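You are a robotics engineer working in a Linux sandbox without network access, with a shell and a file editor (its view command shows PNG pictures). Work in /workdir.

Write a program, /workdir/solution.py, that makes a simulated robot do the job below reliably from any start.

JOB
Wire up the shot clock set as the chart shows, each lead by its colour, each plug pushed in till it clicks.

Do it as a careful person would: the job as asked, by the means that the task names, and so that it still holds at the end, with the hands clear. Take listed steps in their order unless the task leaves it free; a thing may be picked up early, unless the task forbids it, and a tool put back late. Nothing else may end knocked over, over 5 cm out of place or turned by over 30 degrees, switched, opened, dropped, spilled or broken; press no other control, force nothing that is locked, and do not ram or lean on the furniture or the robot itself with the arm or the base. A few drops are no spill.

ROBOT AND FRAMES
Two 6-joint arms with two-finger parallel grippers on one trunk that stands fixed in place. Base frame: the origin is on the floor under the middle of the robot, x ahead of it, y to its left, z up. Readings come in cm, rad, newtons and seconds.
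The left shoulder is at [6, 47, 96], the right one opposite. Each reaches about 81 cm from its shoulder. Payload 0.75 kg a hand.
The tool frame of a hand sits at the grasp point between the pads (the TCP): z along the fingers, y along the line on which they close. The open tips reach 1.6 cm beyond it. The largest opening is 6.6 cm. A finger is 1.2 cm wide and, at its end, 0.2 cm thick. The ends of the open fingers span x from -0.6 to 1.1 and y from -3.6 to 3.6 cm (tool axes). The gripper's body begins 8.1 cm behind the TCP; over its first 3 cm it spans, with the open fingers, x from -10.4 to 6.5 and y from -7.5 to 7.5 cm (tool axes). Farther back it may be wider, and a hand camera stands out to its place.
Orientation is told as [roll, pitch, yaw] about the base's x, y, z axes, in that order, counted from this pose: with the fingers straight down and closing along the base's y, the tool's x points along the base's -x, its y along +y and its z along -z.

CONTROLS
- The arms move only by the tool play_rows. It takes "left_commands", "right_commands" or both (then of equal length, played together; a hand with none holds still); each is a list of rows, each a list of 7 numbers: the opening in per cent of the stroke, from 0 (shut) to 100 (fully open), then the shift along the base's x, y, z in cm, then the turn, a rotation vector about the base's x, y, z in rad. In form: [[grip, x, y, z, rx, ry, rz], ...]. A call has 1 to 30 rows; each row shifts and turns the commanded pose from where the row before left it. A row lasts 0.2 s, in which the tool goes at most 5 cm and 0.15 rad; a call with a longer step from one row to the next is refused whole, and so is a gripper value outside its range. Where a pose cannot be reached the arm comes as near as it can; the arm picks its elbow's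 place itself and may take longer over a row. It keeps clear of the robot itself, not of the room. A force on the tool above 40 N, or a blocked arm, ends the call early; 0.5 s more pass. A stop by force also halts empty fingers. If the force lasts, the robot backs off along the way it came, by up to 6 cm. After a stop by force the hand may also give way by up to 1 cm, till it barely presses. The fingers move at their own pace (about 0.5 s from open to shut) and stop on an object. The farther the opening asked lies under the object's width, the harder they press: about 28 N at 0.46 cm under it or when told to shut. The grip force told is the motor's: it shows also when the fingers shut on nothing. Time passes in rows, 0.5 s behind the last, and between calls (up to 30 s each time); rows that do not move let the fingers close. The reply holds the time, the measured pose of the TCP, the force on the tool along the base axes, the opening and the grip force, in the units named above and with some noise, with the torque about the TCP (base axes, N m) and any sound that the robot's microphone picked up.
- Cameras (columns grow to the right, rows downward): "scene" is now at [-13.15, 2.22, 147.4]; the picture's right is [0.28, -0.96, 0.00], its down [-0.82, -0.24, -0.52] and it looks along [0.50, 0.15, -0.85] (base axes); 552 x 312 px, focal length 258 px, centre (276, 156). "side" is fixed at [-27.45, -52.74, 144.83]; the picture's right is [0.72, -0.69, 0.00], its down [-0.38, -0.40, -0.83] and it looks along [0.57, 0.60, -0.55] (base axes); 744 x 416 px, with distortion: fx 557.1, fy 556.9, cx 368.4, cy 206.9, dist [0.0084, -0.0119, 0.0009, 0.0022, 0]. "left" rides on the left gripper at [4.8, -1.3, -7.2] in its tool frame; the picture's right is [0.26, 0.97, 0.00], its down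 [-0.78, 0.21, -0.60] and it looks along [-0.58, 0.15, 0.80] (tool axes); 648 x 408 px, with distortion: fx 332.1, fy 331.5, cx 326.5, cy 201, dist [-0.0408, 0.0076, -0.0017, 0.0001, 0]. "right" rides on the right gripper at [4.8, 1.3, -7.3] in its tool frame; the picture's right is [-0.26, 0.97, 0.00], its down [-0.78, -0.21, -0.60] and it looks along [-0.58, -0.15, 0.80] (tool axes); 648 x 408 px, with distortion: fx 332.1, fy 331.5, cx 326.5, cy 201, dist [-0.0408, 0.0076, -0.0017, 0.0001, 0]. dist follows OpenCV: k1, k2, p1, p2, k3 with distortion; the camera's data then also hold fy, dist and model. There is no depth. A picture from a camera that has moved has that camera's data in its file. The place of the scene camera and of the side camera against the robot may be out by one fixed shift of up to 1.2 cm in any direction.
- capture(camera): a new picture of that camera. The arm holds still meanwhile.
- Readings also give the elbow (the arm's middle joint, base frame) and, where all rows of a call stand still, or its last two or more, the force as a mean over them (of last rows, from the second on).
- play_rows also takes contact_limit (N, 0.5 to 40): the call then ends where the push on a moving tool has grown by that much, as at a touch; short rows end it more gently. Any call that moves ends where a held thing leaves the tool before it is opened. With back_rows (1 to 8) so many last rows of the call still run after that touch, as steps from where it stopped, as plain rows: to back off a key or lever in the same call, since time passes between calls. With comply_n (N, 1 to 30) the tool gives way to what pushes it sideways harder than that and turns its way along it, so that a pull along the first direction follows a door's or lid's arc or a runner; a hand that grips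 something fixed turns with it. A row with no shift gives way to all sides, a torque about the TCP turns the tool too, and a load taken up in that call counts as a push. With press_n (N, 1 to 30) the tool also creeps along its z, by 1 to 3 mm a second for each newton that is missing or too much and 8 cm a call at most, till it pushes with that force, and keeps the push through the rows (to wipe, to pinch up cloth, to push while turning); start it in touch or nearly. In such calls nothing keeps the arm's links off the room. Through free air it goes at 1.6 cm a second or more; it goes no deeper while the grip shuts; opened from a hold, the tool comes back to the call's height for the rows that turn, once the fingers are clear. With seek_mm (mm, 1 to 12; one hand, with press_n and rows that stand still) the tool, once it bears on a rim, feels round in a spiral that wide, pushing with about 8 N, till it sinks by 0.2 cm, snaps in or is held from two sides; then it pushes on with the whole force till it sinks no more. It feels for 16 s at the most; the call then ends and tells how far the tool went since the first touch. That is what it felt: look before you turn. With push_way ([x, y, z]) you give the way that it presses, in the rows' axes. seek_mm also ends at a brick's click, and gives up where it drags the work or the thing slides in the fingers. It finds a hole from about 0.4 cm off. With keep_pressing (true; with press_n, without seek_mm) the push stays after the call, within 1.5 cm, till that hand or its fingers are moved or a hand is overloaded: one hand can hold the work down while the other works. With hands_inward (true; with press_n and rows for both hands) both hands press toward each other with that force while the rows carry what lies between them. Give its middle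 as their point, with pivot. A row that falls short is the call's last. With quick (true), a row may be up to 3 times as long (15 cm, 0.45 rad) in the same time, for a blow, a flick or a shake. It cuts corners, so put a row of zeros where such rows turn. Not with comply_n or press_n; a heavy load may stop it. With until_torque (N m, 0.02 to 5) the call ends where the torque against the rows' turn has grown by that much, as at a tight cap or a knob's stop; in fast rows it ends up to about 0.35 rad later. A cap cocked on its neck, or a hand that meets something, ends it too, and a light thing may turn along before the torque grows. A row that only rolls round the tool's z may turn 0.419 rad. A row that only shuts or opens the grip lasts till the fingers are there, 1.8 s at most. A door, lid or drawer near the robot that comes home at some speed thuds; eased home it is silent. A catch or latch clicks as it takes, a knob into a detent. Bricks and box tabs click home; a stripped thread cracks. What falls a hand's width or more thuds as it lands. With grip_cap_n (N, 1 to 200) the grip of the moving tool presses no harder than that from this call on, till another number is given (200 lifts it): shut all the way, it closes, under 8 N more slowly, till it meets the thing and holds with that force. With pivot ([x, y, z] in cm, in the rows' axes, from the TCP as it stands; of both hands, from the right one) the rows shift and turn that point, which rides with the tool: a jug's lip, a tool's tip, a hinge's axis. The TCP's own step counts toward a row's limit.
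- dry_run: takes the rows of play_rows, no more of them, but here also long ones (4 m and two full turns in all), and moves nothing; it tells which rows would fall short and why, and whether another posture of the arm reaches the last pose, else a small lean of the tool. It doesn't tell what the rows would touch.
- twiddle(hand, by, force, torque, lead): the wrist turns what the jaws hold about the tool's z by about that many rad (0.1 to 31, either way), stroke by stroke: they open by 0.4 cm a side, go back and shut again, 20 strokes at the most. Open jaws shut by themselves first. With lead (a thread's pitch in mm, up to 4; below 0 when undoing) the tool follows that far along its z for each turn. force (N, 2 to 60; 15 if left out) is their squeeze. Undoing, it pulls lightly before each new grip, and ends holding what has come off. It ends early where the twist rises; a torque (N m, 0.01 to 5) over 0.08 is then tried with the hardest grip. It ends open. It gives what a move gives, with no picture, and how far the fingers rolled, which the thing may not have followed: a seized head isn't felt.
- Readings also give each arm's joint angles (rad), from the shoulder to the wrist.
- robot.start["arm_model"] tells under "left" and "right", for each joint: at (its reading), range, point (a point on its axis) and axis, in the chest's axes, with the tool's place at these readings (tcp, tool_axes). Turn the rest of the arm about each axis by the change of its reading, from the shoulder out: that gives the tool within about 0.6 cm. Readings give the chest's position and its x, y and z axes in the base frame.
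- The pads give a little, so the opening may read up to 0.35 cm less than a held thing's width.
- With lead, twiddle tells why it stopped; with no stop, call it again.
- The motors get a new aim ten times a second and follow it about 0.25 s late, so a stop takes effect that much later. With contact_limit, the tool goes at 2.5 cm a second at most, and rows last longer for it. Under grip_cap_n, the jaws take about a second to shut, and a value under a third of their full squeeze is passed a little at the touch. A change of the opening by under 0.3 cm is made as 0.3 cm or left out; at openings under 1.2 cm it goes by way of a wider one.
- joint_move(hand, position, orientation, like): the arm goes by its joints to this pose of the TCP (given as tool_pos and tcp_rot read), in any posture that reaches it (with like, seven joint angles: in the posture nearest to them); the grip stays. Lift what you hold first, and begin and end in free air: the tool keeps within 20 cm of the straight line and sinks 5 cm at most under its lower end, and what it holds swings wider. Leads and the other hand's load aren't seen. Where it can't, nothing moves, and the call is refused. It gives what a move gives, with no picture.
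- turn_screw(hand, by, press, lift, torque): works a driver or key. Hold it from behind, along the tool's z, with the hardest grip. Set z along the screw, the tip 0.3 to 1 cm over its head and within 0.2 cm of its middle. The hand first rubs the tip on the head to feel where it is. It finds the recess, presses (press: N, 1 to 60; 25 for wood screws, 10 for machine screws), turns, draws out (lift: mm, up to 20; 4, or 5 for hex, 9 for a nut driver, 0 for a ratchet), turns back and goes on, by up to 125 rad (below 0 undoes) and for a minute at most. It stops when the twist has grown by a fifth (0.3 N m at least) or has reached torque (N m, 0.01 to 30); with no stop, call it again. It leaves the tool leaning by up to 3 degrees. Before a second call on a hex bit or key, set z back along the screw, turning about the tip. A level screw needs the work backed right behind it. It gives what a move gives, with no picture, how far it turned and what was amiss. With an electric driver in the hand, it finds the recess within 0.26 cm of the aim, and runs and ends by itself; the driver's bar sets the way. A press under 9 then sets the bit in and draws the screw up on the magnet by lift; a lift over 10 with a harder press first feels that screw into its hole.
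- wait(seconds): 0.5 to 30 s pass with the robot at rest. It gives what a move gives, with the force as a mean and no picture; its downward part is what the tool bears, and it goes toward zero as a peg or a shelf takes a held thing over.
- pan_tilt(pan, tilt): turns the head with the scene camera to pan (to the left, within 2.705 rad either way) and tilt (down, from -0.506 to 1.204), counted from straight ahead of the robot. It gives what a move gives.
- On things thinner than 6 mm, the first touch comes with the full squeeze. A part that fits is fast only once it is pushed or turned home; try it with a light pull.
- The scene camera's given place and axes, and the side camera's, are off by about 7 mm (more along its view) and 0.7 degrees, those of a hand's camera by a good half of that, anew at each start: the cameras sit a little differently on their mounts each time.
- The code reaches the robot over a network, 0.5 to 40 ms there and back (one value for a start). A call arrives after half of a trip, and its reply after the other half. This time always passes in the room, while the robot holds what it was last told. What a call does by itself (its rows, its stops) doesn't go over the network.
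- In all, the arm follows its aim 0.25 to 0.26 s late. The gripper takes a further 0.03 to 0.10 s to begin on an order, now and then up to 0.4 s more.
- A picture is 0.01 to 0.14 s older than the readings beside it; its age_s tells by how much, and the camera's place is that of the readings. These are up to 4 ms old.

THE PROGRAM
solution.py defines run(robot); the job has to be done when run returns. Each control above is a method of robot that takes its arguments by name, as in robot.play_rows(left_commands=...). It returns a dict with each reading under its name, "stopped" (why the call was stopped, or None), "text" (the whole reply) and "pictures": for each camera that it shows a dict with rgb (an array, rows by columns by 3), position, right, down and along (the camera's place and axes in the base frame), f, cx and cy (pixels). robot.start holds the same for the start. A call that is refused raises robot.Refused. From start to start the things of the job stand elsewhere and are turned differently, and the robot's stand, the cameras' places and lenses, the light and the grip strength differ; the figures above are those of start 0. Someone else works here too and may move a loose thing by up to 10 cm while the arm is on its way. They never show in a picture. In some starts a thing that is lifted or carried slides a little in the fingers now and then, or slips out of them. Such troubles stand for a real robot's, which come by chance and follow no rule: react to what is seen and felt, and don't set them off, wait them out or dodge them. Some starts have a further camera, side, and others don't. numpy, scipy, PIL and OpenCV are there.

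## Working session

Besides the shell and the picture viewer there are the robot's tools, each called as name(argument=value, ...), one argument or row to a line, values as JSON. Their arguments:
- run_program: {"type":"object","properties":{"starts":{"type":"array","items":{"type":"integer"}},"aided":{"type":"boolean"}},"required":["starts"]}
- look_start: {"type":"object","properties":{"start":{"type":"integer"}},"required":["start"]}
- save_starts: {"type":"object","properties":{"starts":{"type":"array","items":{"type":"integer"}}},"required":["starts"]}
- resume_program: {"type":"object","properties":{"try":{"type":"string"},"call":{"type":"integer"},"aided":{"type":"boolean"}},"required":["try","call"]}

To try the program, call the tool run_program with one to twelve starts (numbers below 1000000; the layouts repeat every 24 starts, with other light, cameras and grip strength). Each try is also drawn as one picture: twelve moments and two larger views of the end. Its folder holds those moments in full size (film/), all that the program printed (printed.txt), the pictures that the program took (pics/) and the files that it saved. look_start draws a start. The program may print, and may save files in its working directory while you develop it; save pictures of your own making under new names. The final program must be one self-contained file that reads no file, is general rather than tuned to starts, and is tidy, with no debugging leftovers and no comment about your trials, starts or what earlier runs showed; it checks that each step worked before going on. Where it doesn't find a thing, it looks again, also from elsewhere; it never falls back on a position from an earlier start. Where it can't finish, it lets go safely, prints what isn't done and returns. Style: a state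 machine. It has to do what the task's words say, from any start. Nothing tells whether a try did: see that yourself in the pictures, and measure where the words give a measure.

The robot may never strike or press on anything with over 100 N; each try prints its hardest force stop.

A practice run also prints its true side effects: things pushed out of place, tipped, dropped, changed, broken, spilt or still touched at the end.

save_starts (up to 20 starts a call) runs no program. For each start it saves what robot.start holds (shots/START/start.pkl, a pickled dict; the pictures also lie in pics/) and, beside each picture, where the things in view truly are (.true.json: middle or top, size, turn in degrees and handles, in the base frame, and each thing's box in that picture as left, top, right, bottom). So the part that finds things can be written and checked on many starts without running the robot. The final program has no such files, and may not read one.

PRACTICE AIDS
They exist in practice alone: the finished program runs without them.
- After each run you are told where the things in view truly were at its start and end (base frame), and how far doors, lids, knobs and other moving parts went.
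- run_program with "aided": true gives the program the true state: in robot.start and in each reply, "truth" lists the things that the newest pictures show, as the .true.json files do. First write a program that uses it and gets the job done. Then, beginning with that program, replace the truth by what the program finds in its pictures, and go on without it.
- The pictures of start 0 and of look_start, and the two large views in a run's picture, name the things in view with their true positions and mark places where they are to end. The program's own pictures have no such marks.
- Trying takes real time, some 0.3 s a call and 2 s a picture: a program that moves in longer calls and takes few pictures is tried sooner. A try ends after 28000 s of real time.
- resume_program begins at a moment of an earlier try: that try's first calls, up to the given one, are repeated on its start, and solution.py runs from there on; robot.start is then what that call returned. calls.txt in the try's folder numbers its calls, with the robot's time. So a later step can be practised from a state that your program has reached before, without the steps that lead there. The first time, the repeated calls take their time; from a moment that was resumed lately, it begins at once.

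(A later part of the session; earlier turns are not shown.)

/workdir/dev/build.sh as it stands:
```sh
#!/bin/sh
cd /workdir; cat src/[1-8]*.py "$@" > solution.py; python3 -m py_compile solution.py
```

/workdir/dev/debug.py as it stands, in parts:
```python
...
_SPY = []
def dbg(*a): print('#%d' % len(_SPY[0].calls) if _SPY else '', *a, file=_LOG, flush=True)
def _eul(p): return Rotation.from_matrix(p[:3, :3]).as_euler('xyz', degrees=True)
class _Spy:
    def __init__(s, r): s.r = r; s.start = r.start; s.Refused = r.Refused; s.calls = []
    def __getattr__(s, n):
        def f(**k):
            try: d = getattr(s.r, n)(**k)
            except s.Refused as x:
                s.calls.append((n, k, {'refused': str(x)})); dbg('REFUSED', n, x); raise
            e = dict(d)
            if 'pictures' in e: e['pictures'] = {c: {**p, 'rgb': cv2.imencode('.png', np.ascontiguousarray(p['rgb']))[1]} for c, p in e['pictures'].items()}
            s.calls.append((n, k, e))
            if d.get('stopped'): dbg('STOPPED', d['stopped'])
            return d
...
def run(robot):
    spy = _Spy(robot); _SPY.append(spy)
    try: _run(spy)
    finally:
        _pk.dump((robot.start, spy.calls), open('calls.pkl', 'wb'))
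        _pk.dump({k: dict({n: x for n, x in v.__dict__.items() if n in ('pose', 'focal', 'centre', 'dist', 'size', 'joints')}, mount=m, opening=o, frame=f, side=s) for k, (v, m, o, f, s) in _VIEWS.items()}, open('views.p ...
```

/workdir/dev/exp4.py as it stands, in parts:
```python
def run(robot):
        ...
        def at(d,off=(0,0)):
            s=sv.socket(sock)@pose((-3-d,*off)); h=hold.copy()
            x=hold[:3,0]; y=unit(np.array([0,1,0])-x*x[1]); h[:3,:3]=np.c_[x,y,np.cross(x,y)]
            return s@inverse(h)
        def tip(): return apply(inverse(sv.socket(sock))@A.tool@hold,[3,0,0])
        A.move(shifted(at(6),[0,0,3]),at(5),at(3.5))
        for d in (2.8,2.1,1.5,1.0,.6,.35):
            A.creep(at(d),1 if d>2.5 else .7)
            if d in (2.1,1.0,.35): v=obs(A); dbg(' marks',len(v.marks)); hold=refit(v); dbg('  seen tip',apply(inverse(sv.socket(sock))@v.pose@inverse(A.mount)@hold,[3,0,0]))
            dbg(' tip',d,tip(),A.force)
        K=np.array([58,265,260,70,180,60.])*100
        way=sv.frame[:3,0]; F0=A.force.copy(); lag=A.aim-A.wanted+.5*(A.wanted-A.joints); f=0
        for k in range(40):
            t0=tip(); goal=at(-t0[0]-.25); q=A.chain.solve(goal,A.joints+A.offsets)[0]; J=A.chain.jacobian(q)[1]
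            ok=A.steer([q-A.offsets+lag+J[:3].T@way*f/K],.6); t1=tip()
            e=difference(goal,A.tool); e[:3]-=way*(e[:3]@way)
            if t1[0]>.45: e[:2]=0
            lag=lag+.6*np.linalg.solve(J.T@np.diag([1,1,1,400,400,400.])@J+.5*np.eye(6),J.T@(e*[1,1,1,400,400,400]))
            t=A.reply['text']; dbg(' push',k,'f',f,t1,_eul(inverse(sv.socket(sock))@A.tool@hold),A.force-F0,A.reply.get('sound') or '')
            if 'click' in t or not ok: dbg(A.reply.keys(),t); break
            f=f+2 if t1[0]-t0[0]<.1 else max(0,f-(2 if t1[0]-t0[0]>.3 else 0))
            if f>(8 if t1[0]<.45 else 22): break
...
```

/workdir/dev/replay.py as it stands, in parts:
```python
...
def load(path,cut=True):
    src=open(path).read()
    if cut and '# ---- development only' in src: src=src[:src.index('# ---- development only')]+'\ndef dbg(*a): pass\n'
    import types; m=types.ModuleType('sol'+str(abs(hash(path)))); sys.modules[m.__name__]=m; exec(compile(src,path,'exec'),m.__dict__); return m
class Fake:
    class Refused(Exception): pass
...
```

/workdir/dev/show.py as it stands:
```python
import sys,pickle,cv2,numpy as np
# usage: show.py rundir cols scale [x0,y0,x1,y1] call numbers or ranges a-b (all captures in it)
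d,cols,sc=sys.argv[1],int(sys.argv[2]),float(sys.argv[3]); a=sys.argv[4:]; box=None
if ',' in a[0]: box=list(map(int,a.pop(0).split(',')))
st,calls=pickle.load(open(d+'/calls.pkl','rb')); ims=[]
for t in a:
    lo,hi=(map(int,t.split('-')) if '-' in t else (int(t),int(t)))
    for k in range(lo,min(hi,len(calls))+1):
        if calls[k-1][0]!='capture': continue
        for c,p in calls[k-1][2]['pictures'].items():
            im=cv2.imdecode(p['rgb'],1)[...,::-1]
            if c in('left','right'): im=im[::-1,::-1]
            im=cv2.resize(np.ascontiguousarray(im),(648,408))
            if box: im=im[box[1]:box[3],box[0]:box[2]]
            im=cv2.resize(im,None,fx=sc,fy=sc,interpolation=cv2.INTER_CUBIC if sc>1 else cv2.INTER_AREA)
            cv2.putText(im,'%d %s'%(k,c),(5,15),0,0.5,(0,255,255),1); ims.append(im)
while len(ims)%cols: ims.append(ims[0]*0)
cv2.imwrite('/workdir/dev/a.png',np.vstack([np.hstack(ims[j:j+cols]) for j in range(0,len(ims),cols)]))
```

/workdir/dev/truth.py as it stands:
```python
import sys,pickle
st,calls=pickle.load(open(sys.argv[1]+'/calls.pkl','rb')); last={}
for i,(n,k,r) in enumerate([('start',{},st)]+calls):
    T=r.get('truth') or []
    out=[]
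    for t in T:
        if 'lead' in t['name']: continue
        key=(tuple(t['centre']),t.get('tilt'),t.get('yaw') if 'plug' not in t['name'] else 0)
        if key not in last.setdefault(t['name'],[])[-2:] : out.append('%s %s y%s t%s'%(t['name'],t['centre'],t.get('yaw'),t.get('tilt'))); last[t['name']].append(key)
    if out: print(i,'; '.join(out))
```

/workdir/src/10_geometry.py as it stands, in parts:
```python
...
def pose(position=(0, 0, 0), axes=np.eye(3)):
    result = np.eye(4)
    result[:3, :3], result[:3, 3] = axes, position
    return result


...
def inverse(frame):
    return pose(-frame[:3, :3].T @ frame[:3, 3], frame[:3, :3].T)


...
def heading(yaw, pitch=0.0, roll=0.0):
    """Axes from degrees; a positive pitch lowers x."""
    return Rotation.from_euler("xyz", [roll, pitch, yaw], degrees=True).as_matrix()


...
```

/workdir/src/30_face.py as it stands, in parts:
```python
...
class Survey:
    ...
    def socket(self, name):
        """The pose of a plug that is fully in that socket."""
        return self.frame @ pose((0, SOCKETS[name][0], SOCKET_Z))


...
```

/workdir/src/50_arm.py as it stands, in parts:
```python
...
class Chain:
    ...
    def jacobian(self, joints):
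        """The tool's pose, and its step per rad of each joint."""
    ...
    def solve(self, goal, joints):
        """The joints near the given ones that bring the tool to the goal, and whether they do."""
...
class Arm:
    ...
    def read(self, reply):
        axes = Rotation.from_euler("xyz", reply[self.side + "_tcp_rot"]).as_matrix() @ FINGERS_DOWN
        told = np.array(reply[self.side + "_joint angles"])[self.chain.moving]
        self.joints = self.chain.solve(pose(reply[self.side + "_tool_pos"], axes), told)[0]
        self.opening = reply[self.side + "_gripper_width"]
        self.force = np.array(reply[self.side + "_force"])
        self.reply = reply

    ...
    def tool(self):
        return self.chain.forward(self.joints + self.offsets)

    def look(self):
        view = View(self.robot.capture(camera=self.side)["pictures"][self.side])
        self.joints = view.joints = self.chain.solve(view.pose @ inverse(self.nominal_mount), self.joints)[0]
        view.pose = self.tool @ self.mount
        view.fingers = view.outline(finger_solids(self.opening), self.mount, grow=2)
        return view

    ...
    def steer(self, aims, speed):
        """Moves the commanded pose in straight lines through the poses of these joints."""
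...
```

```bash
cd /workdir && grep -n "push\|hold\|tip 0.35\|click\|sound" runs/009_start3/log.txt | cut -d: -f2- | cut -c1-130 | awk '{ if ($0 ~ /push/) {split($0,a," "); if (a[3]+0<27) print} else if ($0 !~ /hold/ || NR%2) print }' | head -125; python3 dev/truth.py runs/009_start3 | grep -v '^0' | grep -o '^[0-9]*\|\(game console\|shot clock\) \[[^]]*\]' | tr '\n' ' ' | sed 's/\([0-9]* \)*\([0-9]\+ [gs]\)/\n\2/g' | cut -c1-60 | head -30 | tr '\n' ';'
```

```text
#41   hold [-1.23  0.01  1.93] [ 174.87  -30.61 -179.76] 0.4
#47   hold [-1.32  0.01  2.  ] [179.32 -29.5  179.69] 0.68
#53   hold [-1.25  0.02  1.93] [ 179.8   -30.15 -179.97] 0.62
#53  tip 0.35 [-0.54 -0.06 -0.06] [-7.7 -8.3  3.8]
#54  push 0 f 0 [-0.22 -0.01 -0.08] [-0.03  0.08 -0.21] [ 0.9 -1.1  0.5] 
#55  push 1 f 0 [0.1  0.06 0.04] [-0.17 -0.1  -0.01] [ 0.8 -0.7 -1.9] 
#56  push 2 f 0 [ 0.46 -0.    0.04] [-0.17 -0.1  -0.01] [ 0.1 -1.3 -0.7] 
#57  push 3 f 0 [ 0.87 -0.    0.07] [-0.08 -0.1  -0.3 ] [-1.3 -1.7 -1. ] 
#58   hold [-1.29  0.01  1.96] [ 179.73  -29.58 -179.94] 0.7
#59  push 4 f 0 [ 1.05  0.04 -0.  ] [-0.27  0.3  -0.16] [-2.8 -3.8  2.6] 
#60  push 5 f 0 [1.1  0.04 0.01] [-0.28  0.41 -0.17] [-5.3 -4.1  2.1] 
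#61  push 6 f 2 [ 1.29  0.04 -0.01] [-0.02  0.14 -0.25] [0.4 4.9 1.7] 
#62  push 7 f 2 [ 1.32  0.04 -0.01] [-0.16  0.01 -0.11] [-1.7  2.6  3.1] 
#64  push 8 f 4 [ 1.51 -0.01  0.05] [-0.01 -0.53  0.33] [-6.1 -2.   2.2] 
#65  push 9 f 4 [ 1.73 -0.    0.03] [ 0.22 -0.24  0.41] [-6.  -1.6  1.2] 
#66  push 10 f 4 [ 1.88  0.01 -0.02] [ 0.54  0.18 -0.26] [-10.   -4.    1.9] 
#67  push 11 f 4 [ 1.92  0.01 -0.02] [ 0.54  0.18 -0.26] [-10.7  -4.8   3.1] 
#68   hold [-1.34 -0.02  1.94] [-179.77  -27.89 -179.4 ] 0.7
#69  push 12 f 6 [ 2.03 -0.    0.03] [0.42 0.09 0.16] [-11.4  -4.    1.3] 
#70  push 13 f 8 [2.22 0.01 0.03] [0.41 0.09 0.16] [-11.6  -2.6   1.8] 
#71  push 14 f 8 [2.42 0.03 0.03] [0.42 0.03 0.21] [-8.7  0.7  1.7] 
#72  push 15 f 8 [2.55 0.01 0.05] [ 0.52 -0.08  0.04] [-12.1  -2.8   2. ] 
#74  push 16 f 8 [2.69 0.01 0.02] [ 0.18 -0.08  0.02] [-12.9  -3.4   2.2] 
#75  push 17 f 8 [2.88 0.01 0.02] [ 0.22 -0.08 -0.07] [-13.   -3.8   1.7] 
#76  push 18 f 8 [ 3.04 -0.    0.02] [ 0.22 -0.08 -0.07] [-12.9  -2.7   1.5] 
#77  push 19 f 8 [ 3.14 -0.    0.02] [ 0.07 -0.09 -0.09] [-12.6  -3.8   4.2] 
#78   hold [-1.33 -0.02  1.94] [ 179.85  -28.01 -179.35] 0.71
#79  push 20 f 8 [3.16 0.01 0.02] [-0.18 -0.1  -0.14] [-16.3  -5.2   3.7] 
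#80  push 21 f 10 [ 3.17  0.01 -0.01] [-0.1   0.25  0.02] [-16.8  -3.8   4.3] 
#81  push 22 f 12 [ 3.39 -0.05 -0.  ] [-0.19  0.13  0.37] [-13.9  -0.9   0.1] 
#82  push 23 f 12 [ 3.68 -0.13 -0.02] [-0.28  0.01  0.49] [-16.3  -2.2   4. ] 
#84  push 24 f 12 [ 3.96 -0.16  0.01] [-0.53  0.    0.99] [-18.1  -3.8   2.9] 
#85  push 25 f 10 [ 4.77 -0.49  0.05] [-0.69 -0.64  1.17] [-8.7 -0.2  0.5] 
#86  push 26 f 8 [ 5.56 -0.61 -0.01] [-0.29 -0.1   0.08] [-12.6  -6.2   2.5] 
#88   hold [-1.27  0.17  1.9 ] [-177.3   -27.7   173.92] 0.57
#98   hold [-1.22  0.44  2.02] [-175.56  -30.03  163.07] 0.45
#104   hold [-1.04  0.43  1.99] [-175.83  -33.89  163.38] 0.55
#129   hold [-1.26 -0.01  2.08] [-178.52  -30.59 -179.91] 0.96
#136   hold [-1.32  0.01  2.13] [-175.32  -29.8   179.93] 0.8
#139  tip 0.35 [-0.35  0.04 -0.06] [-7.8  4.7  4. ]
#140  push 0 f 0 [-0.15 -0.02 -0.02] [ 3.71 -0.09  0.04] [-0.1 -0.2 -0.4] 
#141  push 1 f 0 [ 0.13  0.01 -0.  ] [ 3.73 -0.05  0.05] [ 0.3  0.9 -0.3] 
#142  push 2 f 0 [ 0.31 -0.07  0.04] [ 3.54 -0.04  0.12] [-1.6  0.7 -0.4] 
#143  push 3 f 0 [ 0.32 -0.05  0.02] [ 3.54 -0.05  0.23] [-4.4  1.4  3.4] 
#145  push 4 f 2 [0.64 0.04 0.05] [ 3.76 -0.15 -0.49] [ 0.2  0.2 -0.9] 
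#146  push 5 f 0 [ 0.83  0.05 -0.  ] [ 3.47  0.15 -0.  ] [-1.4 -0.4  0.3] 
#147  push 6 f 0 [ 1.04  0.04 -0.01] [3.38 0.29 0.07] [ 0.3 -0.6 -1.2] 
#148  push 7 f 0 [ 1.13  0.02 -0.01] [3.39 0.11 0.01] [-2.5  0.8  3.2] 
#149   hold [-1.34  0.02  2.11] [-177.52  -29.05  179.87] 0.91
#150  push 8 f 2 [1.18 0.05 0.04] [2.53 0.01 0.15] [-5.4  1.8  2.4] 
#151  push 9 f 2 [1.21 0.05 0.02] [2.53 0.14 0.27] [-6.9  2.2  4.1] 
#152  push 10 f 4 [ 1.35  0.06 -0.02] [ 2.24 -0.12  0.14] [-7.1 -1.6  5.1] 
#153  push 11 f 4 [ 1.38  0.06 -0.03] [ 2.24 -0.12  0.14] [-10.6   2.3   5. ] 
#155  push 12 f 6 [1.79 0.05 0.02] [ 3.04 -0.11 -0.27] [-4.  -0.6 -0.8] 
#156  push 13 f 4 [1.96 0.05 0.01] [ 3.   -0.24 -0.12] [-7.6  1.5  2.7] 
#157  push 14 f 4 [ 2.01  0.06 -0.03] [ 2.89  0.22 -0.04] [-8.4  0.6  2.8] 
#158  push 15 f 6 [ 2.1   0.09 -0.03] [ 2.6  -0.03  0.42] [-9.1 -2.1  7.1] 
#159   hold [-1.38  0.03  2.07] [-177.87  -27.16  179.62] 0.8
#160  push 16 f 8 [ 2.1   0.1  -0.01] [ 2.06 -0.07 -0.05] [-14.    1.4   2.6] 
#161  push 17 f 10 [ 2.17  0.11 -0.02] [ 2.1   0.14 -0.01] [-15.8   1.7   2.7] 
#162  push 18 f 12 [2.37 0.17 0.  ] [ 1.96  0.07 -0.38] [-11.1  -1.5   0.6] 
#163  push 19 f 12 [2.49 0.24 0.01] [ 2.11  0.1  -0.41] [-15.1   0.2   0.8] 
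#165  push 20 f 12 [2.54 0.27 0.02] [ 0.22 -0.04 -0.42] [-17.4   2.1   2. ] 
#166  push 21 f 14 [3.38 0.73 0.14] [ 0.91 -0.45 -0.77] [-7.1 -0.6 -3. ] 
#167  push 22 f 12 [3.85 0.72 0.08] [ 0.62 -0.44 -0.4 ] [-15.    2.6   2.7] 
#168  push 23 f 10 [4.26 0.64 0.03] [ 0.26  0.01 -0.1 ] [-12.7   1.9   3.3] 
#169   hold [-1.33 -0.05  2.03] [-180.    -27.38 -177.78] 0.83
#170  push 24 f 8 [ 4.22  0.58 -0.05] [ 1.43  0.41 -1.03] [-18.    4.1   8.9] 
#171  push 25 f 10 [ 4.63  0.47 -0.02] [ 1.11  0.16 -0.35] [-7.8 -0.4 -0.2] 
#172  push 26 f 8 [ 4.66  0.46 -0.05] [ 1.12  0.04 -0.35] [-18.1   4.4   9.6] 
#179   hold [-1.25 -0.1   1.97] [-179.3   -28.29 -176.53] 0.8
#189   hold [-1.18 -0.1   2.04] [-179.39  -30.43 -176.21] 0.75
#212   hold [-1.36  0.01  2.14] [ 173.64  -30.4  -179.95] 0.36
#218   hold [-1.38  0.02  2.12] [-179.46  -29.77  179.88] 1.0
#224   hold [-1.41  0.02  2.13] [-178.47  -29.28 -179.91] 0.95
#224  tip 0.35 [-0.32 -0.09  0.02] [-8.2  7.5  3. ]
#225  push 0 f 0 [ 0.04  0.14 -0.03] [1.39 0.18 0.29] [1.3 0.  0.2] 
#226  push 1 f 0 [ 0.27 -0.06 -0.02] [ 1.51 -0.04  0.12] [ 0.7 -0.6 -0.6] 
#227  push 2 f 0 [ 0.52  0.08 -0.02] [1.62 0.06 0.07] [ 0.8 -0.5 -0.4] 
#228  push 3 f 0 [ 0.69 -0.06 -0.01] [1.53 0.06 0.13] [-0.1 -0.4  0.4] 
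#229   hold [-1.35  0.01  2.07] [-177.38  -29.92  179.98] 0.95
#230  push 4 f 0 [ 0.96 -0.07  0.13] [ 2.8  -0.22 -0.26] [ 4.5 -4.3  1.4] 
#231  push 5 f 0 [ 1.11  0.1  -0.08] [2.69 0.06 0.26] [ 0.8 -0.9  0.3] 
#232  push 6 f 0 [ 1.31  0.1  -0.08] [2.6  0.07 0.27] [-0.5 -0.7  0.4] 
#233  push 7 f 0 [ 1.6   0.06 -0.  ] [ 2.57 -0.11 -0.22] [ 1.6 -2.4  0.4] 
#235  push 8 f 0 [ 1.76  0.04 -0.04] [ 3.15 -0.13 -0.13] [ 1.4 -1.7  0.8] 
#236  push 9 f 0 [ 1.96  0.14 -0.06] [ 3.15 -0.1  -0.12] [ 0.5 -0.5  0.4] 
#237  push 10 f 0 [ 2.16 -0.04 -0.03] [ 3.16  0.19 -0.33] [-0.2 -0.6  1. ] 
#238  push 11 f 0 [2.36 0.05 0.05] [3.07 0.18 0.03] [ 1.9 -3.3 -0.2] 
#239   hold [-1.37 -0.    2.09] [-178.19  -29.63 -179.67] 0.88
#240  push 12 f 0 [ 2.54  0.02 -0.01] [ 2.11  0.24 -0.04] [ 0.6 -0.6 -1.1] 
#241  push 13 f 0 [ 2.78 -0.03  0.08] [ 2.03  0.19 -0.03] [-0.2 -0.3 -0.9] 
#242  push 14 f 0 [ 3.01  0.16 -0.09] [1.93 0.21 0.02] [ 0.4 -0.8  1.7] 
#243  push 15 f 0 [ 3.17  0.15 -0.04] [1.94 0.1  0.02] [ 0.9 -1.8  1.3] 
#245  push 16 f 0 [3.4  0.17 0.07] [ 3.6  -0.11  0.26] [ 0.5 -0.3  1.3] 
#246  push 17 f 0 [ 3.5   0.16 -0.04] [ 3.5  -0.12  0.31] [ 0.2 -1.7  2. ] 
#247  push 18 f 0 [ 3.64  0.16 -0.04] [ 3.5  -0.13 -0.09] [-0.2 -1.4  0.3] 
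#248  push 19 f 0 [3.78 0.11 0.05] [ 3.46 -0.1  -0.23] [-0.2 -1.1  0.6] 
#249   hold [-1.35  0.    2.07] [-176.93  -29.94 -179.88] 0.86
#250  push 20 f 0 [3.92 0.16 0.04] [ 3.   -0.06 -0.17] [ 0.  -0.8  0.4] 
#251  push 21 f 0 [ 4.15  0.04 -0.04] [ 3.   -0.03 -0.27] [ 2.  -1.5  0.6] 
#252  push 22 f 0 [ 4.34  0.12 -0.01] [ 3.16 -0.17  0.1 ] [0.3 0.  1.1] 
#253  push 23 f 0 [ 4.43  0.09 -0.02] [3.   0.28 0.04] [-0.5 -1.1 -0.6] 
#255  push 24 f 2 [4.94 0.48 0.16] [ 1.73 -0.25  0.37] [-1.2  0.5  0.1] 
#256  push 25 f 0 [ 5.11  0.22 -0.08] [1.96 0.34 0.26] [-2.6  0.8  0.1] 
#257  push 26 f 0 [ 5.46  0.27 -0.04] [ 1.84 -0.07  0.28] [ 3.7 -2.4  0.1] 
#259   hold [-1.33  0.01  2.05] [-178.04  -30.13  179.96] 0.98
#269   hold [-1.34  0.    2.06] [-178.44  -30.1  -179.85] 0.98
#275   hold [-1.31  0.01  2.09] [-178.15  -31.34  179.92] 0.83
;13 game console [56.4, -0.1, 77.3];69 game console [56.5, -0.1, 77.3];76 game console [56.5, -0.1, 77.3];81 game console [56.6, -0.1, 77.3];82 game console [56.8, -0.1, 77.3];84 game console [56.9, -0.1, 77.3];85 game console [57.4, -0.2, 77.3];86 game console [58.0, -0.1, 77.3];87 game console [58.4, 0.1, 77.3];90 game console [58.5, 0.1, 77.3];91 game console [58.6, 0.2, 77.3];94 game console [58.8, 0.3, 77.3];95 game console [58.9, 0.3, 77.3];97 game console [59.0, 0.4, 77.3];99 game console [60.3, 0.0, 77.3];100 game console [60.4, 0.1, 77.3];102 game console [60.7, 0.1, 77.3];112 shot clock [55.4, 23.4, 80.8];161 shot clock [55.5, 23.4, 80.8];162 shot clock [55.6, 23.4, 80.8];163 shot clock [55.6, 23.5, 80.8];165 shot clock [55.7, 23.5, 80.8];166 shot clock [56.3, 23.7, 80.8];167 shot clock [56.7, 23.7, 80.8];168 shot clock [57.2, 23.7, 80.8];171 shot clock [57.7, 23.6, 80.8];173 shot clock [58.2, 23.6, 80.8];176 shot clock [58.4, 23.6, 80.8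];177 shot clock [58.8, 23.6, 80.8];
```

```bash
cd /workdir && python3 - <<'E'
import pickle,collections
st,calls=pickle.load(open('runs/009_start3/calls.pkl','rb'))
print(collections.Counter(k for c in calls for k in c[2]))
print(calls[76][2]['text'])
import re
seen=set()
for i,c in enumerate(calls):
    for l in c[2].get('text','').split('\n'):
        k=re.sub(r'[-\d.]+','',l)[:40]
        if k not in seen: seen.add(k); print(i+1,l[:160])
for i in range(52,90):
    T={t['name']:t for t in calls[i][2]['truth']}
    if 'white plug' in T and 'game console' in T: print(i+1,T['white plug']['centre'],T['white plug']['tilt'],T['white plug']['yaw'],T['game console']['centre'],T['game console']['yaw'],end=' | ')
E
python3 dev/show.py runs/009_start3 6 2 240,140,400,330 53-110 139-175
```

```text
Counter({'stopped': 283, 'text': 283, 'truth': 283, 'pictures': 283, 'time_s': 206, 'left_tool_pos': 206, 'left_tcp_rot': 206, 'left_force': 206, 'left_torque': 206, 'left_gripper_width': 206, 'left_grip_force': 206, 'left_joint angles': 206, 'left_elbow': 206, 'right_tool_pos': 206, 'right_tcp_rot': 206, 'right_force': 206, 'right_torque': 206, 'right_gripper_width': 206, 'right_grip_force': 206, 'right_joint angles': 206, 'right_elbow': 206, 'chest position': 206, 'chest axes': 206, 'head pan, tilt': 206, "left joints allow a turn about the tool's z of": 134, 'taken': 77, "right joints allow a turn about the tool's z of": 71, 'left_mean force': 12, 'right_mean force': 12, 'heard': 1})
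time_s: 78.8
left_tool_pos: [32.04, 28.67, 95.46]
left_tcp_rot: [-0.068, -0.007, 0.044]
left_force: [7.9, -6.3, -0.4]
left_torque: [-0.03, -0.15, 0.01]
left_gripper_width: 6.6
left_grip_force: 0.0
left_joint angles: [0.581, -0.096, 0.0, 2.044, 0.056, 1.15, 0.6]
left_elbow: [8.5, 45.29, 126.4]
right_tool_pos: [50.07, -9.47, 78.75]
right_tcp_rot: [-0.021, -0.501, 0.085]
right_force: [-20.3, -12.1, 8.0]
right_torque: [0.39, 0.08, 0.0]
right_gripper_width: 1.32
right_grip_force: 33.1
right_joint angles: [0.822, 0.796, 0.0, 1.356, -0.555, 0.698, 1.121]
right_elbow: [23.39, -28.2, 112.69]
right joints allow a turn about the tool's z of: [1.92, -4.189]
chest position: [-0.03, 0.02, 95.99]
chest axes: [[1.0, 0.0, 0.0004], [0.0, 1.0, 0.0], [-0.0004, 0.0, 1.0]]
head pan, tilt: [0.098, 0.85]
1 time_s: 1.9
1 left_tool_pos: [34.91, 46.07, 101.61]
1 left_tcp_rot: [0.002, 0.014, -0.002]
1 left_force: [0.3, 0.6, 1.1]
1 left_torque: [-0.04, 0.3, 0.0]
1 left_gripper_width: 6.6
1 left_grip_force: 0.1
1 left_joint angles: [0.033, -0.208, 0.0, 1.944, 0.0, 1.419, 0.031]
1 left_elbow: [5.71, 47.0, 126.58]
1 right_tool_pos: [33.79, -34.01, 99.64]
1 right_tcp_rot: [-0.014, 0.014, -0.002]
1 right_force: [8.2, 3.9, 1.9]
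1 right_torque: [-0.08, 0.33, 0.01]
1 right_gripper_width: 6.6
1 right_grip_force: 0.1
1 right_joint angles: [0.44, -0.134, 0.0, 1.939, -0.005, 1.358, 0.443]
1 right_elbow: [7.71, -46.21, 126.49]
1 right joints allow a turn about the tool's z of: [2.618, -3.491]
1 chest position: [-0.0, 0.02, 95.99]
1 chest axes: [[1.0, 0.0, 0.0], [0.0, 1.0, 0.0], [0.0, 0.0, 1.0]]
1 head pan, tilt: [-0.007, 0.984]
2 left joints allow a turn about the tool's z of: [2.967, -2.967]
4 taken
27 left_mean force: [8.46, -6.36, -0.24]
27 right_mean force: [8.08, 5.57, -1.28]
76 heard: snap
53 [48.1, -9.5, 77.5] 91 -87.0 [56.4, -0.1, 77.3] -88.0 | 54 [48.4, -9.5, 77.4] 91 -88.0 [56.4, -0.1, 77.3] -88.0 | 55 [48.7, -9.4, 77.6] 91 -87.0 [56.4, -0.1, 77.3] -88.0 | 56 [49.1, -9.4, 77.6] 91 -88.0 [56.4, -0.1, 77.3] -88.0 | 57 [49.5, -9.4, 77.6] 91 -88.0 [56.4, -0.1, 77.3] -88.0 | 58 [49.5, -9.4, 77.6] 91 -88.0 [56.4, -0.1, 77.3] -88.0 | 59 [49.6, -9.4, 77.6] 91 -88.0 [56.4, -0.1, 77.3] -88.0 | 60 [49.7, -9.4, 77.6] 91 -88.0 [56.4, -0.1, 77.3] -88.0 | 61 [49.8, -9.4, 77.6] 91 -88.0 [56.4, -0.1, 77.3] -88.0 | 62 [49.8, -9.4, 77.6] 91 -88.0 [56.4, -0.1, 77.3] -88.0 | 63 [49.8, -9.4, 77.6] 91 -88.0 [56.4, -0.1, 77.3] -88.0 | 64 [50.1, -9.4, 77.6] 91 -87.0 [56.4, -0.1, 77.3] -88.0 | 65 [50.3, -9.4, 77.6] 91 -87.0 [56.4, -0.1, 77.3] -88.0 | 66 [50.4, -9.4, 77.6] 91 -88.0 [56.4, -0.1, 77.3] -88.0 | 67 [50.5, -9.3, 77.6] 91 -88.0 [56.4, -0.1, 77.3] -88.0 | 68 [50.5, -9.3, 77.6] 91 -88.0 [56.4, -0.1, 77.3] -88.0 | 69 [50.6, -9.4, 77.6] 90 -87.0 [56.5, -0.1, 77.3] -88.0 | 70 [50.7, -9.4, 77.6] 90 -87.0 [56.5, -0.1, 77.3] -88.0 | 71 [50.9, -9.4, 77.6] 90 -87.0 [56.5, -0.1, 77.3] -88.0 | 72 [51.1, -9.3, 77.6] 90 -87.0 [56.5, -0.1, 77.3] -88.0 | 73 [51.1, -9.3, 77.6] 90 -87.0 [56.5, -0.1, 77.3] -88.0 | 74 [51.2, -9.3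, 77.6] 90 -88.0 [56.5, -0.1, 77.3] -88.0 | 75 [51.4, -9.3, 77.6] 90 -88.0 [56.5, -0.1, 77.3] -88.0 | 76 [51.5, -9.3, 77.6] 90 -88.0 [56.5, -0.1, 77.3] -87.0 | 77 [51.7, -9.3, 77.6] 90 -88.0 [56.5, -0.1, 77.3] -87.0 | 78 [51.7, -9.3, 77.6] 90 -88.0 [56.5, -0.1, 77.3] -87.0 | 79 [51.7, -9.3, 77.6] 90 -88.0 [56.5, -0.1, 77.3] -87.0 | 80 [51.7, -9.3, 77.6] 90 -88.0 [56.5, -0.1, 77.3] -87.0 | 81 [51.9, -9.4, 77.6] 90 -87.0 [56.6, -0.1, 77.3] -87.0 | 82 [52.2, -9.4, 77.6] 90 -86.0 [56.8, -0.1, 77.3] -86.0 | 83 [52.2, -9.4, 77.6] 90 -86.0 [56.8, -0.1, 77.3] -86.0 | 84 [52.4, -9.5, 77.6] 90 -86.0 [56.9, -0.1, 77.3] -85.0 | 85 [53.3, -9.7, 77.6] 90 -84.0 [57.4, -0.2, 77.3] -83.0 | 86 [54.0, -9.7, 77.6] 90 -83.0 [58.0, -0.1, 77.3] -82.0 | 87 [54.7, -9.6, 77.6] 90 -82.0 [58.4, 0.1, 77.3] -81.0 | 88 [54.7, -9.6, 77.6] 90 -82.0 [58.4, 0.1, 77.3] -81.0 | 89 [54.7, -9.6, 77.6] 90 -82.0 [58.4, 0.1, 77.3] -81.0 | 90 [54.8, -9.6, 77.6] 90 -82.0 [58.5, 0.1, 77.3] -81.0 | 
```

View /workdir/dev/a.png

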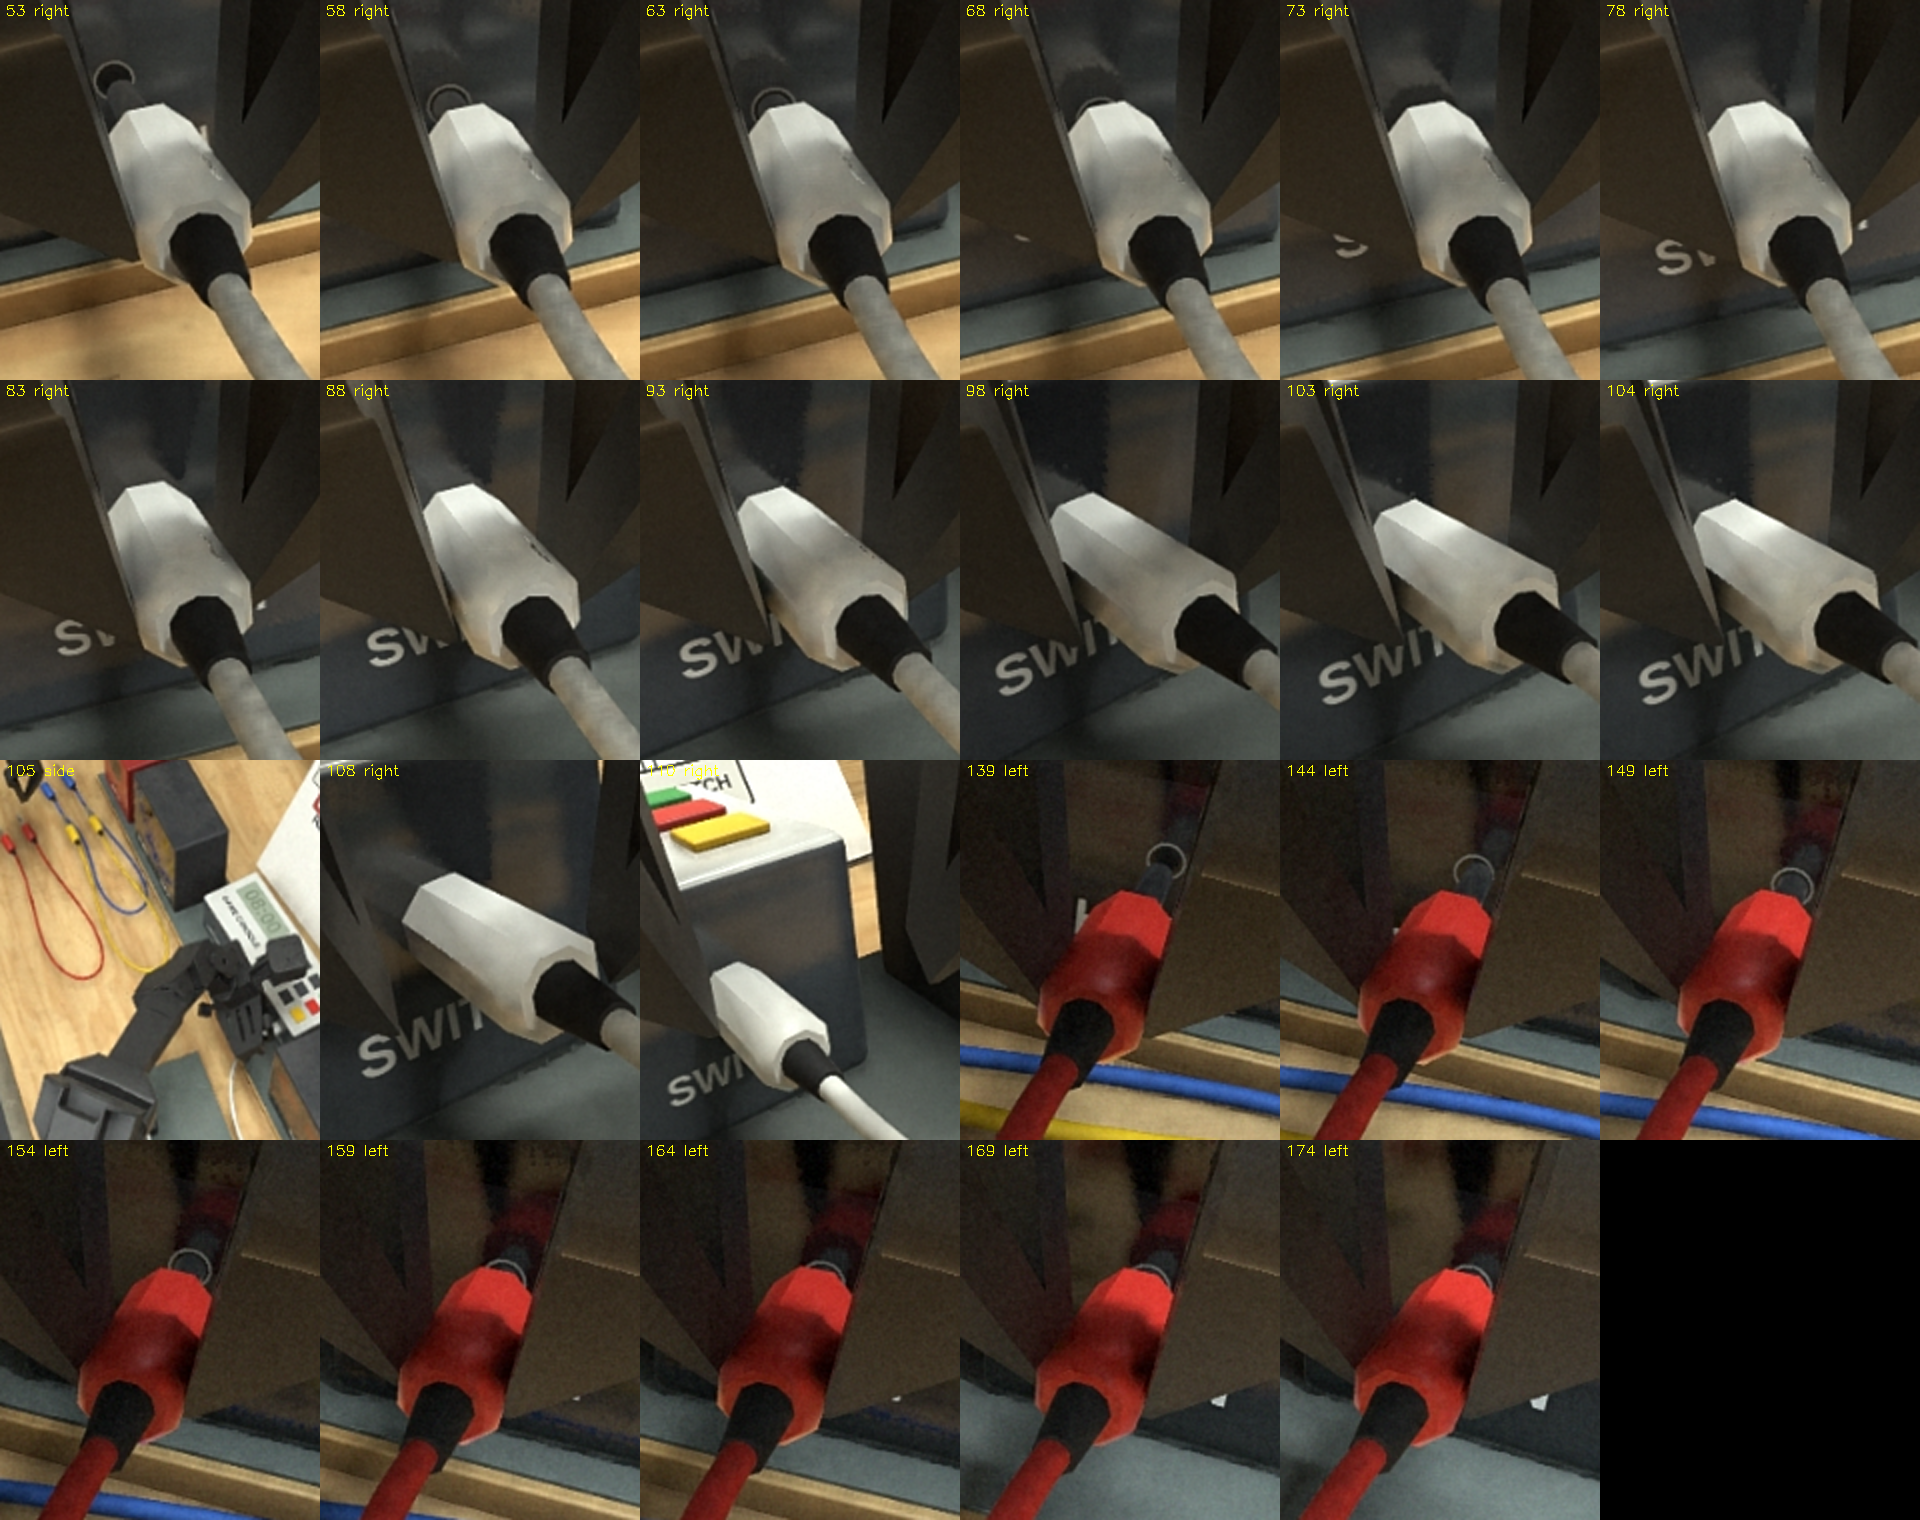

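```bash
cd /workdir && cat > dev/tr2.py <<'E'
import pickle,sys,numpy as np
d,lo,hi,col,dev,side=sys.argv[1],int(sys.argv[2]),int(sys.argv[3]),sys.argv[4],sys.argv[5],sys.argv[6]
st,calls=pickle.load(open(d+'/calls.pkl','rb'))
for i in range(lo-1,min(hi,len(calls))):
    r=calls[i][2]
    if side+'_force' not in r: continue
    P=[t for t in r['truth'] if t['name']==col+' plug' and t['centre'][2]>76]; D=[t for t in r['truth'] if t['name']==dev]
    print(i+1,[(p['centre'],p['tilt'],p['foot_top_z']) for p in P],[(p['centre'][:2],p['yaw']) for p in D],r[side+'_force'],r[side+'_torque'],r.get('heard',''))
E
python3 dev/tr2.py runs/009_start3 138 172 red 'shot clock' left; python3 - <<'E'
import json
for t in json.load(open('/workdir/shots/3/pics/000_scene.true.json')): print({k:v for k,v in t.items() if k not in('corners','box')})
E
```

```text
138 [([46.7, 27.6, 77.5], 90, [76.7, 78.2])] [([55.4, 23.4], -88.0)] [-7.8, 4.7, 4.0] [0.26, -0.05, 0.07] 
140 [([46.9, 27.5, 77.5], 90, [76.8, 78.3])] [([55.4, 23.4], -88.0)] [-7.9, 4.5, 3.6] [0.06, -0.02, 0.01] 
141 [([47.2, 27.5, 77.6], 90, [76.8, 78.3])] [([55.4, 23.4], -88.0)] [-7.5, 5.6, 3.7] [0.09, -0.01, 0.01] 
142 [([47.4, 27.5, 77.6], 90, [76.8, 78.3])] [([55.4, 23.4], -88.0)] [-9.4, 5.4, 3.6] [-0.11, -0.08, -0.11] 
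143 [([47.4, 27.5, 77.6], 90, [76.8, 78.3])] [([55.4, 23.4], -88.0)] [-12.2, 6.1, 7.4] [0.03, -0.18, 0.01] 
145 [([47.7, 27.6, 77.6], 91, [76.8, 78.4])] [([55.4, 23.4], -88.0)] [-7.6, 4.9, 3.1] [-0.05, 0.01, -0.11] 
146 [([47.9, 27.6, 77.6], 91, [76.8, 78.4])] [([55.4, 23.4], -88.0)] [-9.2, 4.3, 4.3] [0.27, -0.05, 0.1] 
147 [([48.1, 27.6, 77.6], 91, [76.9, 78.4])] [([55.4, 23.4], -88.0)] [-7.5, 4.1, 2.8] [0.06, -0.01, -0.03] 
148 [([48.2, 27.6, 77.6], 91, [76.8, 78.4])] [([55.4, 23.4], -88.0)] [-10.3, 5.5, 7.2] [-0.16, -0.1, 0.0] 
150 [([48.3, 27.6, 77.6], 91, [76.8, 78.4])] [([55.4, 23.4], -88.0)] [-13.2, 6.5, 6.4] [-0.12, -0.12, -0.06] 
151 [([48.3, 27.6, 77.6], 91, [76.8, 78.4])] [([55.4, 23.4], -88.0)] [-14.7, 6.9, 8.1] [-0.12, -0.12, -0.08] 
152 [([48.4, 27.6, 77.6], 91, [76.8, 78.4])] [([55.4, 23.4], -88.0)] [-14.9, 3.1, 9.1] [0.0, 0.05, 0.24] 
153 [([48.4, 27.6, 77.6], 92, [76.7, 78.4])] [([55.4, 23.4], -88.0)] [-18.4, 7.0, 9.0] [-0.01, -0.08, -0.01] 
155 [([48.9, 27.6, 77.6], 91, [76.8, 78.4])] [([55.4, 23.4], -88.0)] [-11.8, 4.1, 3.2] [-0.21, -0.01, -0.17] 
156 [([49.0, 27.6, 77.6], 91, [76.8, 78.4])] [([55.4, 23.4], -88.0)] [-15.4, 6.2, 6.7] [-0.18, -0.07, -0.14] 
157 [([49.0, 27.6, 77.6], 91, [76.8, 78.4])] [([55.4, 23.4], -88.0)] [-16.2, 5.3, 6.8] [0.19, -0.13, 0.08] 
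158 [([49.1, 27.6, 77.6], 91, [76.8, 78.4])] [([55.4, 23.4], -88.0)] [-16.9, 2.6, 11.1] [-0.21, 0.12, 0.17] 
160 [([49.1, 27.6, 77.6], 91, [76.8, 78.4])] [([55.4, 23.4], -88.0)] [-21.8, 6.1, 6.6] [-0.22, -0.08, 0.0] 
161 [([49.2, 27.6, 77.6], 91, [76.8, 78.4])] [([55.5, 23.4], -88.0)] [-23.6, 6.4, 6.7] [-0.23, -0.01, -0.17] 
162 [([49.4, 27.8, 77.6], 91, [76.9, 78.4])] [([55.6, 23.4], -89.0)] [-18.9, 3.2, 4.6] [-0.13, 0.28, 0.08] 
163 [([49.5, 27.8, 77.6], 91, [76.9, 78.4])] [([55.6, 23.5], -89.0)] [-22.9, 4.9, 4.8] [-0.22, 0.13, -0.21] 
165 [([49.6, 27.8, 77.6], 90, [76.9, 78.4])] [([55.7, 23.5], -89.0)] [-25.2, 6.8, 6.0] [-0.2, 0.04, -0.21] 
166 [([50.4, 28.3, 77.7], 90, [76.9, 78.5])] [([56.3, 23.7], -92.0)] [-14.9, 4.1, 1.0] [-0.08, 0.11, -0.41] 
167 [([50.8, 28.3, 77.7], 90, [76.9, 78.4])] [([56.7, 23.7], -92.0)] [-22.8, 7.3, 6.7] [-0.25, -0.06, -0.53] 
168 [([51.2, 28.2, 77.7], 90, [76.9, 78.4])] [([57.2, 23.7], -91.0)] [-20.5, 6.6, 7.3] [-0.05, 0.09, -0.35] 
170 [([51.2, 28.2, 77.6], 90, [76.9, 78.4])] [([57.2, 23.7], -91.0)] [-25.8, 8.8, 12.9] [-0.23, 0.15, -0.47] 
171 [([51.7, 28.1, 77.6], 90, [76.9, 78.4])] [([57.7, 23.6], -90.0)] [-15.6, 4.3, 3.8] [0.22, 0.23, -0.39] 
172 [([51.7, 28.1, 77.6], 91, [76.9, 78.4])] [([57.7, 23.6], -90.0)] [-25.9, 9.1, 13.6] [-0.27, 0.19, -0.44] Traceback (most recent call last):
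  File "<stdin>", line 2, in <module>
AttributeError: 'str' object has no attribute 'items'
```

```bash
cd /workdir && python3 - <<'E'
s=open('dev/debug.py').read()
s=s.replace("def __init__(s, r): s.r = r; s.start = r.start; s.Refused = r.Refused; s.calls = []",
"""def __init__(s, r):
        s.r = r; s.start = r.start; s.Refused = r.Refused; s.calls = []; s.old = []
        if 'RESUME' in globals():
            s.start, old = _pk.load(open('/workdir/runs/%s/calls.pkl' % RESUME[0], 'rb')); s.old = old[:RESUME[1]]""")
s=s.replace("""        def f(**k):
""","""        def f(**k):
            if len(s.calls) < len(s.old):
                c = s.old[len(s.calls)]; assert c[0] == n, (len(s.calls), c[0], n); s.calls.append(c); e = dict(c[2])
                if 'refused' in e: raise s.Refused(e['refused'])
                e['pictures'] = {c: {**p, 'rgb': cv2.imdecode(p['rgb'], 1)} for c, p in e['pictures'].items()}
                return e
""")
s=s.replace("_pk.dump((robot.start, spy.calls)","_pk.dump((spy.start, spy.calls)")
s=s.replace("            if d.get('stopped')","            if d.get('heard'): dbg('HEARD', d['heard'])\n            if d.get('stopped')")
open('dev/debug.py','w').write(s)
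E
cat > dev/exp5.py <<'E'

def run(robot):
    way=[.999,.042,0]; Z=[0,0,0,0,0,0,0]
    def rep(t,r):
        P=[t for t in r['truth'] if t['name']=='red plug' and t['centre'][2]>76]; D=[t for t in r['truth'] if t['name']=='shot clock']
        dbg(t,r['time_s'],r['left_tool_pos'],np.degrees(r['left_tcp_rot']),r['left_force'],r['left_torque'],[(p['centre'],p['tilt']) for p in P],[(p['centre'][:2],p['yaw']) for p in D],r.get('heard',''))
        return r.get('heard')
    robot.capture(camera='left')
    for n in (3,5,7,9,11,13,15,17):
        r=robot.play_rows(left_commands=[Z]*15,press_n=n,push_way=way,comply_n=1)
        if n==3: dbg(r['text'][:300],[k for k in r if k not in robot.start])
        if rep(n,r): break
    robot.capture(camera='left')
E
dev/build.sh dev/exp5.py dev/debug.py
```

```text
(no output)
```

resume_program(
  try="runs/009_start3",
  call=147,
  aided=true,
)

```text
start 3: the program ran to its end; ended at 171 s after 10 calls; force stops 0; side effects: clock red lead b is still touched; picture: runs/010_start3/film.png
truly, at the start (base frame, cm): blue lead middle [44.8, 30.7, 73.3]; blue plug middle [39.7, 46.8, 73.8], turned 13.0 degrees; blue plug middle [43.8, 47.7, 73.7], turned 2.0 degrees; red lead middle [34.4, 22.5, 73.4]; red plug middle [30.3, 38.8, 73.7], turned 21.0 degrees; red plug middle [34.2, 39.6, 73.7], turned 24.0 degrees; yellow lead middle [44.3, 20.1, 73.4]; yellow plug middle [41.1, 36.7, 73.7], turned 35.0 degrees; yellow plug middle [45.4, 37.1, 73.7], turned 6.0 degrees; white lead middle [38.3, -26.7, 74.3]; white plug middle [42.3, -11.9, 74.8], turned -2.0 degrees; game horn middle [54.5, 39.3, 79.8], turned -88.0 degrees; shot clock middle [55.2, 23.4, 80.8], turned -88.0 degrees; possession arrow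 middle [57.1, -23.6, 79.8], turned -88.0 degrees; hand switch board middle [38.4, -23.8, 73.5], turned -92.0 degrees
truly, at the end (base frame, cm): blue lead middle [44.8, 30.7, 73.3]; blue plug middle [39.7, 46.8, 73.8], turned 13.0 degrees; blue plug middle [43.8, 47.7, 73.7], turned 2.0 degrees; red lead middle [35.1, 21.9, 74.3]; red plug middle [30.6, 38.7, 73.7], turned 177.0 degrees; red plug middle [55.2, 28.0, 77.7], turned 116.0 degrees; yellow lead middle [44.3, 20.1, 73.4]; yellow plug middle [41.1, 36.7, 73.7], turned 35.0 degrees; yellow plug middle [45.4, 37.1, 73.7], turned 6.0 degrees; white lead middle [42.9, -21.9, 75.0]; white plug middle [56.6, -9.5, 77.6], turned -83.0 degrees; shot clock middle [61.0, 23.1, 80.8], turned -95.0 degrees; game horn middle [54.9, 39.4, 79.8], turned -88.0 degrees; shot clock set board middle [56.5, 6.4, 73.5], turned -88.0 degrees; hand switch board middle [38.4, -23.8, 73.5], turned -92.0 degrees; hand switch middle [35.3, -11.7, 75.3], turned -92.0 degrees
```

```bash
cd /workdir && cat runs/010_start3/log.txt | cut -c1-260
```

```text
#2 time_s: 146.9
left_tool_pos: [46.06, 27.46, 78.81]
left_tcp_rot: [-0.089, -0.508, 0.162]
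left_force: [-5.4, 1.9, 4.0]
left_mean force: [-10.08, 4.63, 5.25]
left_torque: [-0.21, 0.18, 0.13]
left_gripper_width: 1.32
left_grip_force: 33.0
left_joint angles: [0.569, 0.445, 0.0, 2.07, -0.983, 0.314, 1.60 ['left_mean force', 'right_mean force']
#2 3 146.9 [46.06, 27.46, 78.81] [ -5.1  -29.11   9.28] [-5.4, 1.9, 4.0] [-0.21, 0.18, 0.13] [([48.4, 27.6, 77.6], 91)] [([55.4, 23.4], -88.0)] 
#3 5 150.4 [46.43, 27.5, 78.73] [ -4.58 -28.99   8.59] [-15.5, 4.9, 4.3] [0.14, 0.11, 0.12] [([48.7, 27.6, 77.6], 92)] [([55.4, 23.4], -88.0)] 
#4 7 153.9 [46.63, 27.54, 78.73] [ -4.58 -28.99   8.59] [-13.9, 4.5, 5.0] [0.05, 0.1, 0.09] [([48.9, 27.6, 77.6], 92)] [([55.4, 23.4], -88.0)] 
#5 9 157.4 [46.81, 27.54, 78.75] [ -4.7  -28.93   8.48] [-17.1, 6.9, 7.0] [-0.03, 0.16, 0.18] [([49.0, 27.6, 77.6], 92)] [([55.5, 23.4], -88.0)] 
#6 11 160.9 [46.94, 27.55, 78.78] [ -4.58 -28.59   8.31] [-20.9, 6.0, 6.7] [0.03, 0.11, 0.06] [([49.2, 27.6, 77.6], 91)] [([55.5, 23.4], -88.0)] 
#7 13 164.4 [47.09, 27.6, 78.8] [ -4.47 -28.3    8.02] [-21.2, 5.1, 4.2] [0.03, 0.02, 0.04] [([49.3, 27.6, 77.6], 91)] [([55.5, 23.4], -88.0)] 
#8 15 167.9 [50.21, 28.11, 78.97] [ -3.32 -28.53   5.1 ] [-22.2, 8.7, 6.1] [-0.14, -0.1, -0.37] [([52.3, 28.1, 77.7], 90)] [([58.1, 23.3], -93.0)] 
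#9 17 171.5 [53.32, 28.17, 79.12] [ -3.09 -28.48   4.18] [-23.6, 7.5, 6.3] [-0.2, 0.06, -0.53] [([55.2, 28.0, 77.7], 89)] [([61.0, 23.1], -95.0)] 
```

```bash
cd /workdir && python3 - <<'E'
s=open('dev/exp4.py').read()
s=s.replace("            t0=tip(); goal=","            if len(_SPY[0].calls)>=RESUME[1]: return trial(**locals())\n            t0=tip(); goal=")
open('dev/exp6a.py','w').write(s)
E
cat > dev/exp6b.py <<'E'

RESUME=('009_start3',156)
def trial(A,sv,sock,at,tip,lag,K,way,F0,hold,refit,**kw):
    def rep(t):
        r=A.reply; P=[t for t in r['truth'] if t['name']=='red plug' and t['centre'][2]>76]; D=[t for t in r['truth'] if t['name']=='shot clock']
        dbg(t,tip(),_eul(inverse(sv.socket(sock))@A.tool@hold),A.force-F0,r['left_torque'],[(p['centre'],p['tilt']) for p in P],[(p['centre'][:2],p['yaw']) for p in D],r.get('heard',''))
        return r.get('heard')
    def aim(f,ang):
        mouth=sv.socket(sock); goal=mouth@pose((0,0,0),heading(*ang))@inverse(mouth)@at(-tip()[0]-.15)
        q=A.chain.solve(goal,A.joints+A.offsets)[0]; J=A.chain.jacobian(q)[1]
        return q-A.offsets+lag+J[:3].T@way*f/K
    A.look()
    for f in (6,8):
      for ang in [(0,0,0),(2,0,0),(4,0,0),(0,0,0),(-2,0,0),(-4,0,0),(0,0,0),(0,2,0),(0,4,0),(0,0,0),(0,-2,0),(0,-4,0),(0,0,0),(0,0,10),(0,0,-10),(0,0,10),(0,0,0)]:
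        A.steer([aim(f,ang)],.6)
        if rep((f,ang)): return
    A.look()
E
dev/build.sh dev/exp6a.py dev/exp6b.py dev/debug.py
```

```text
(no output)
```

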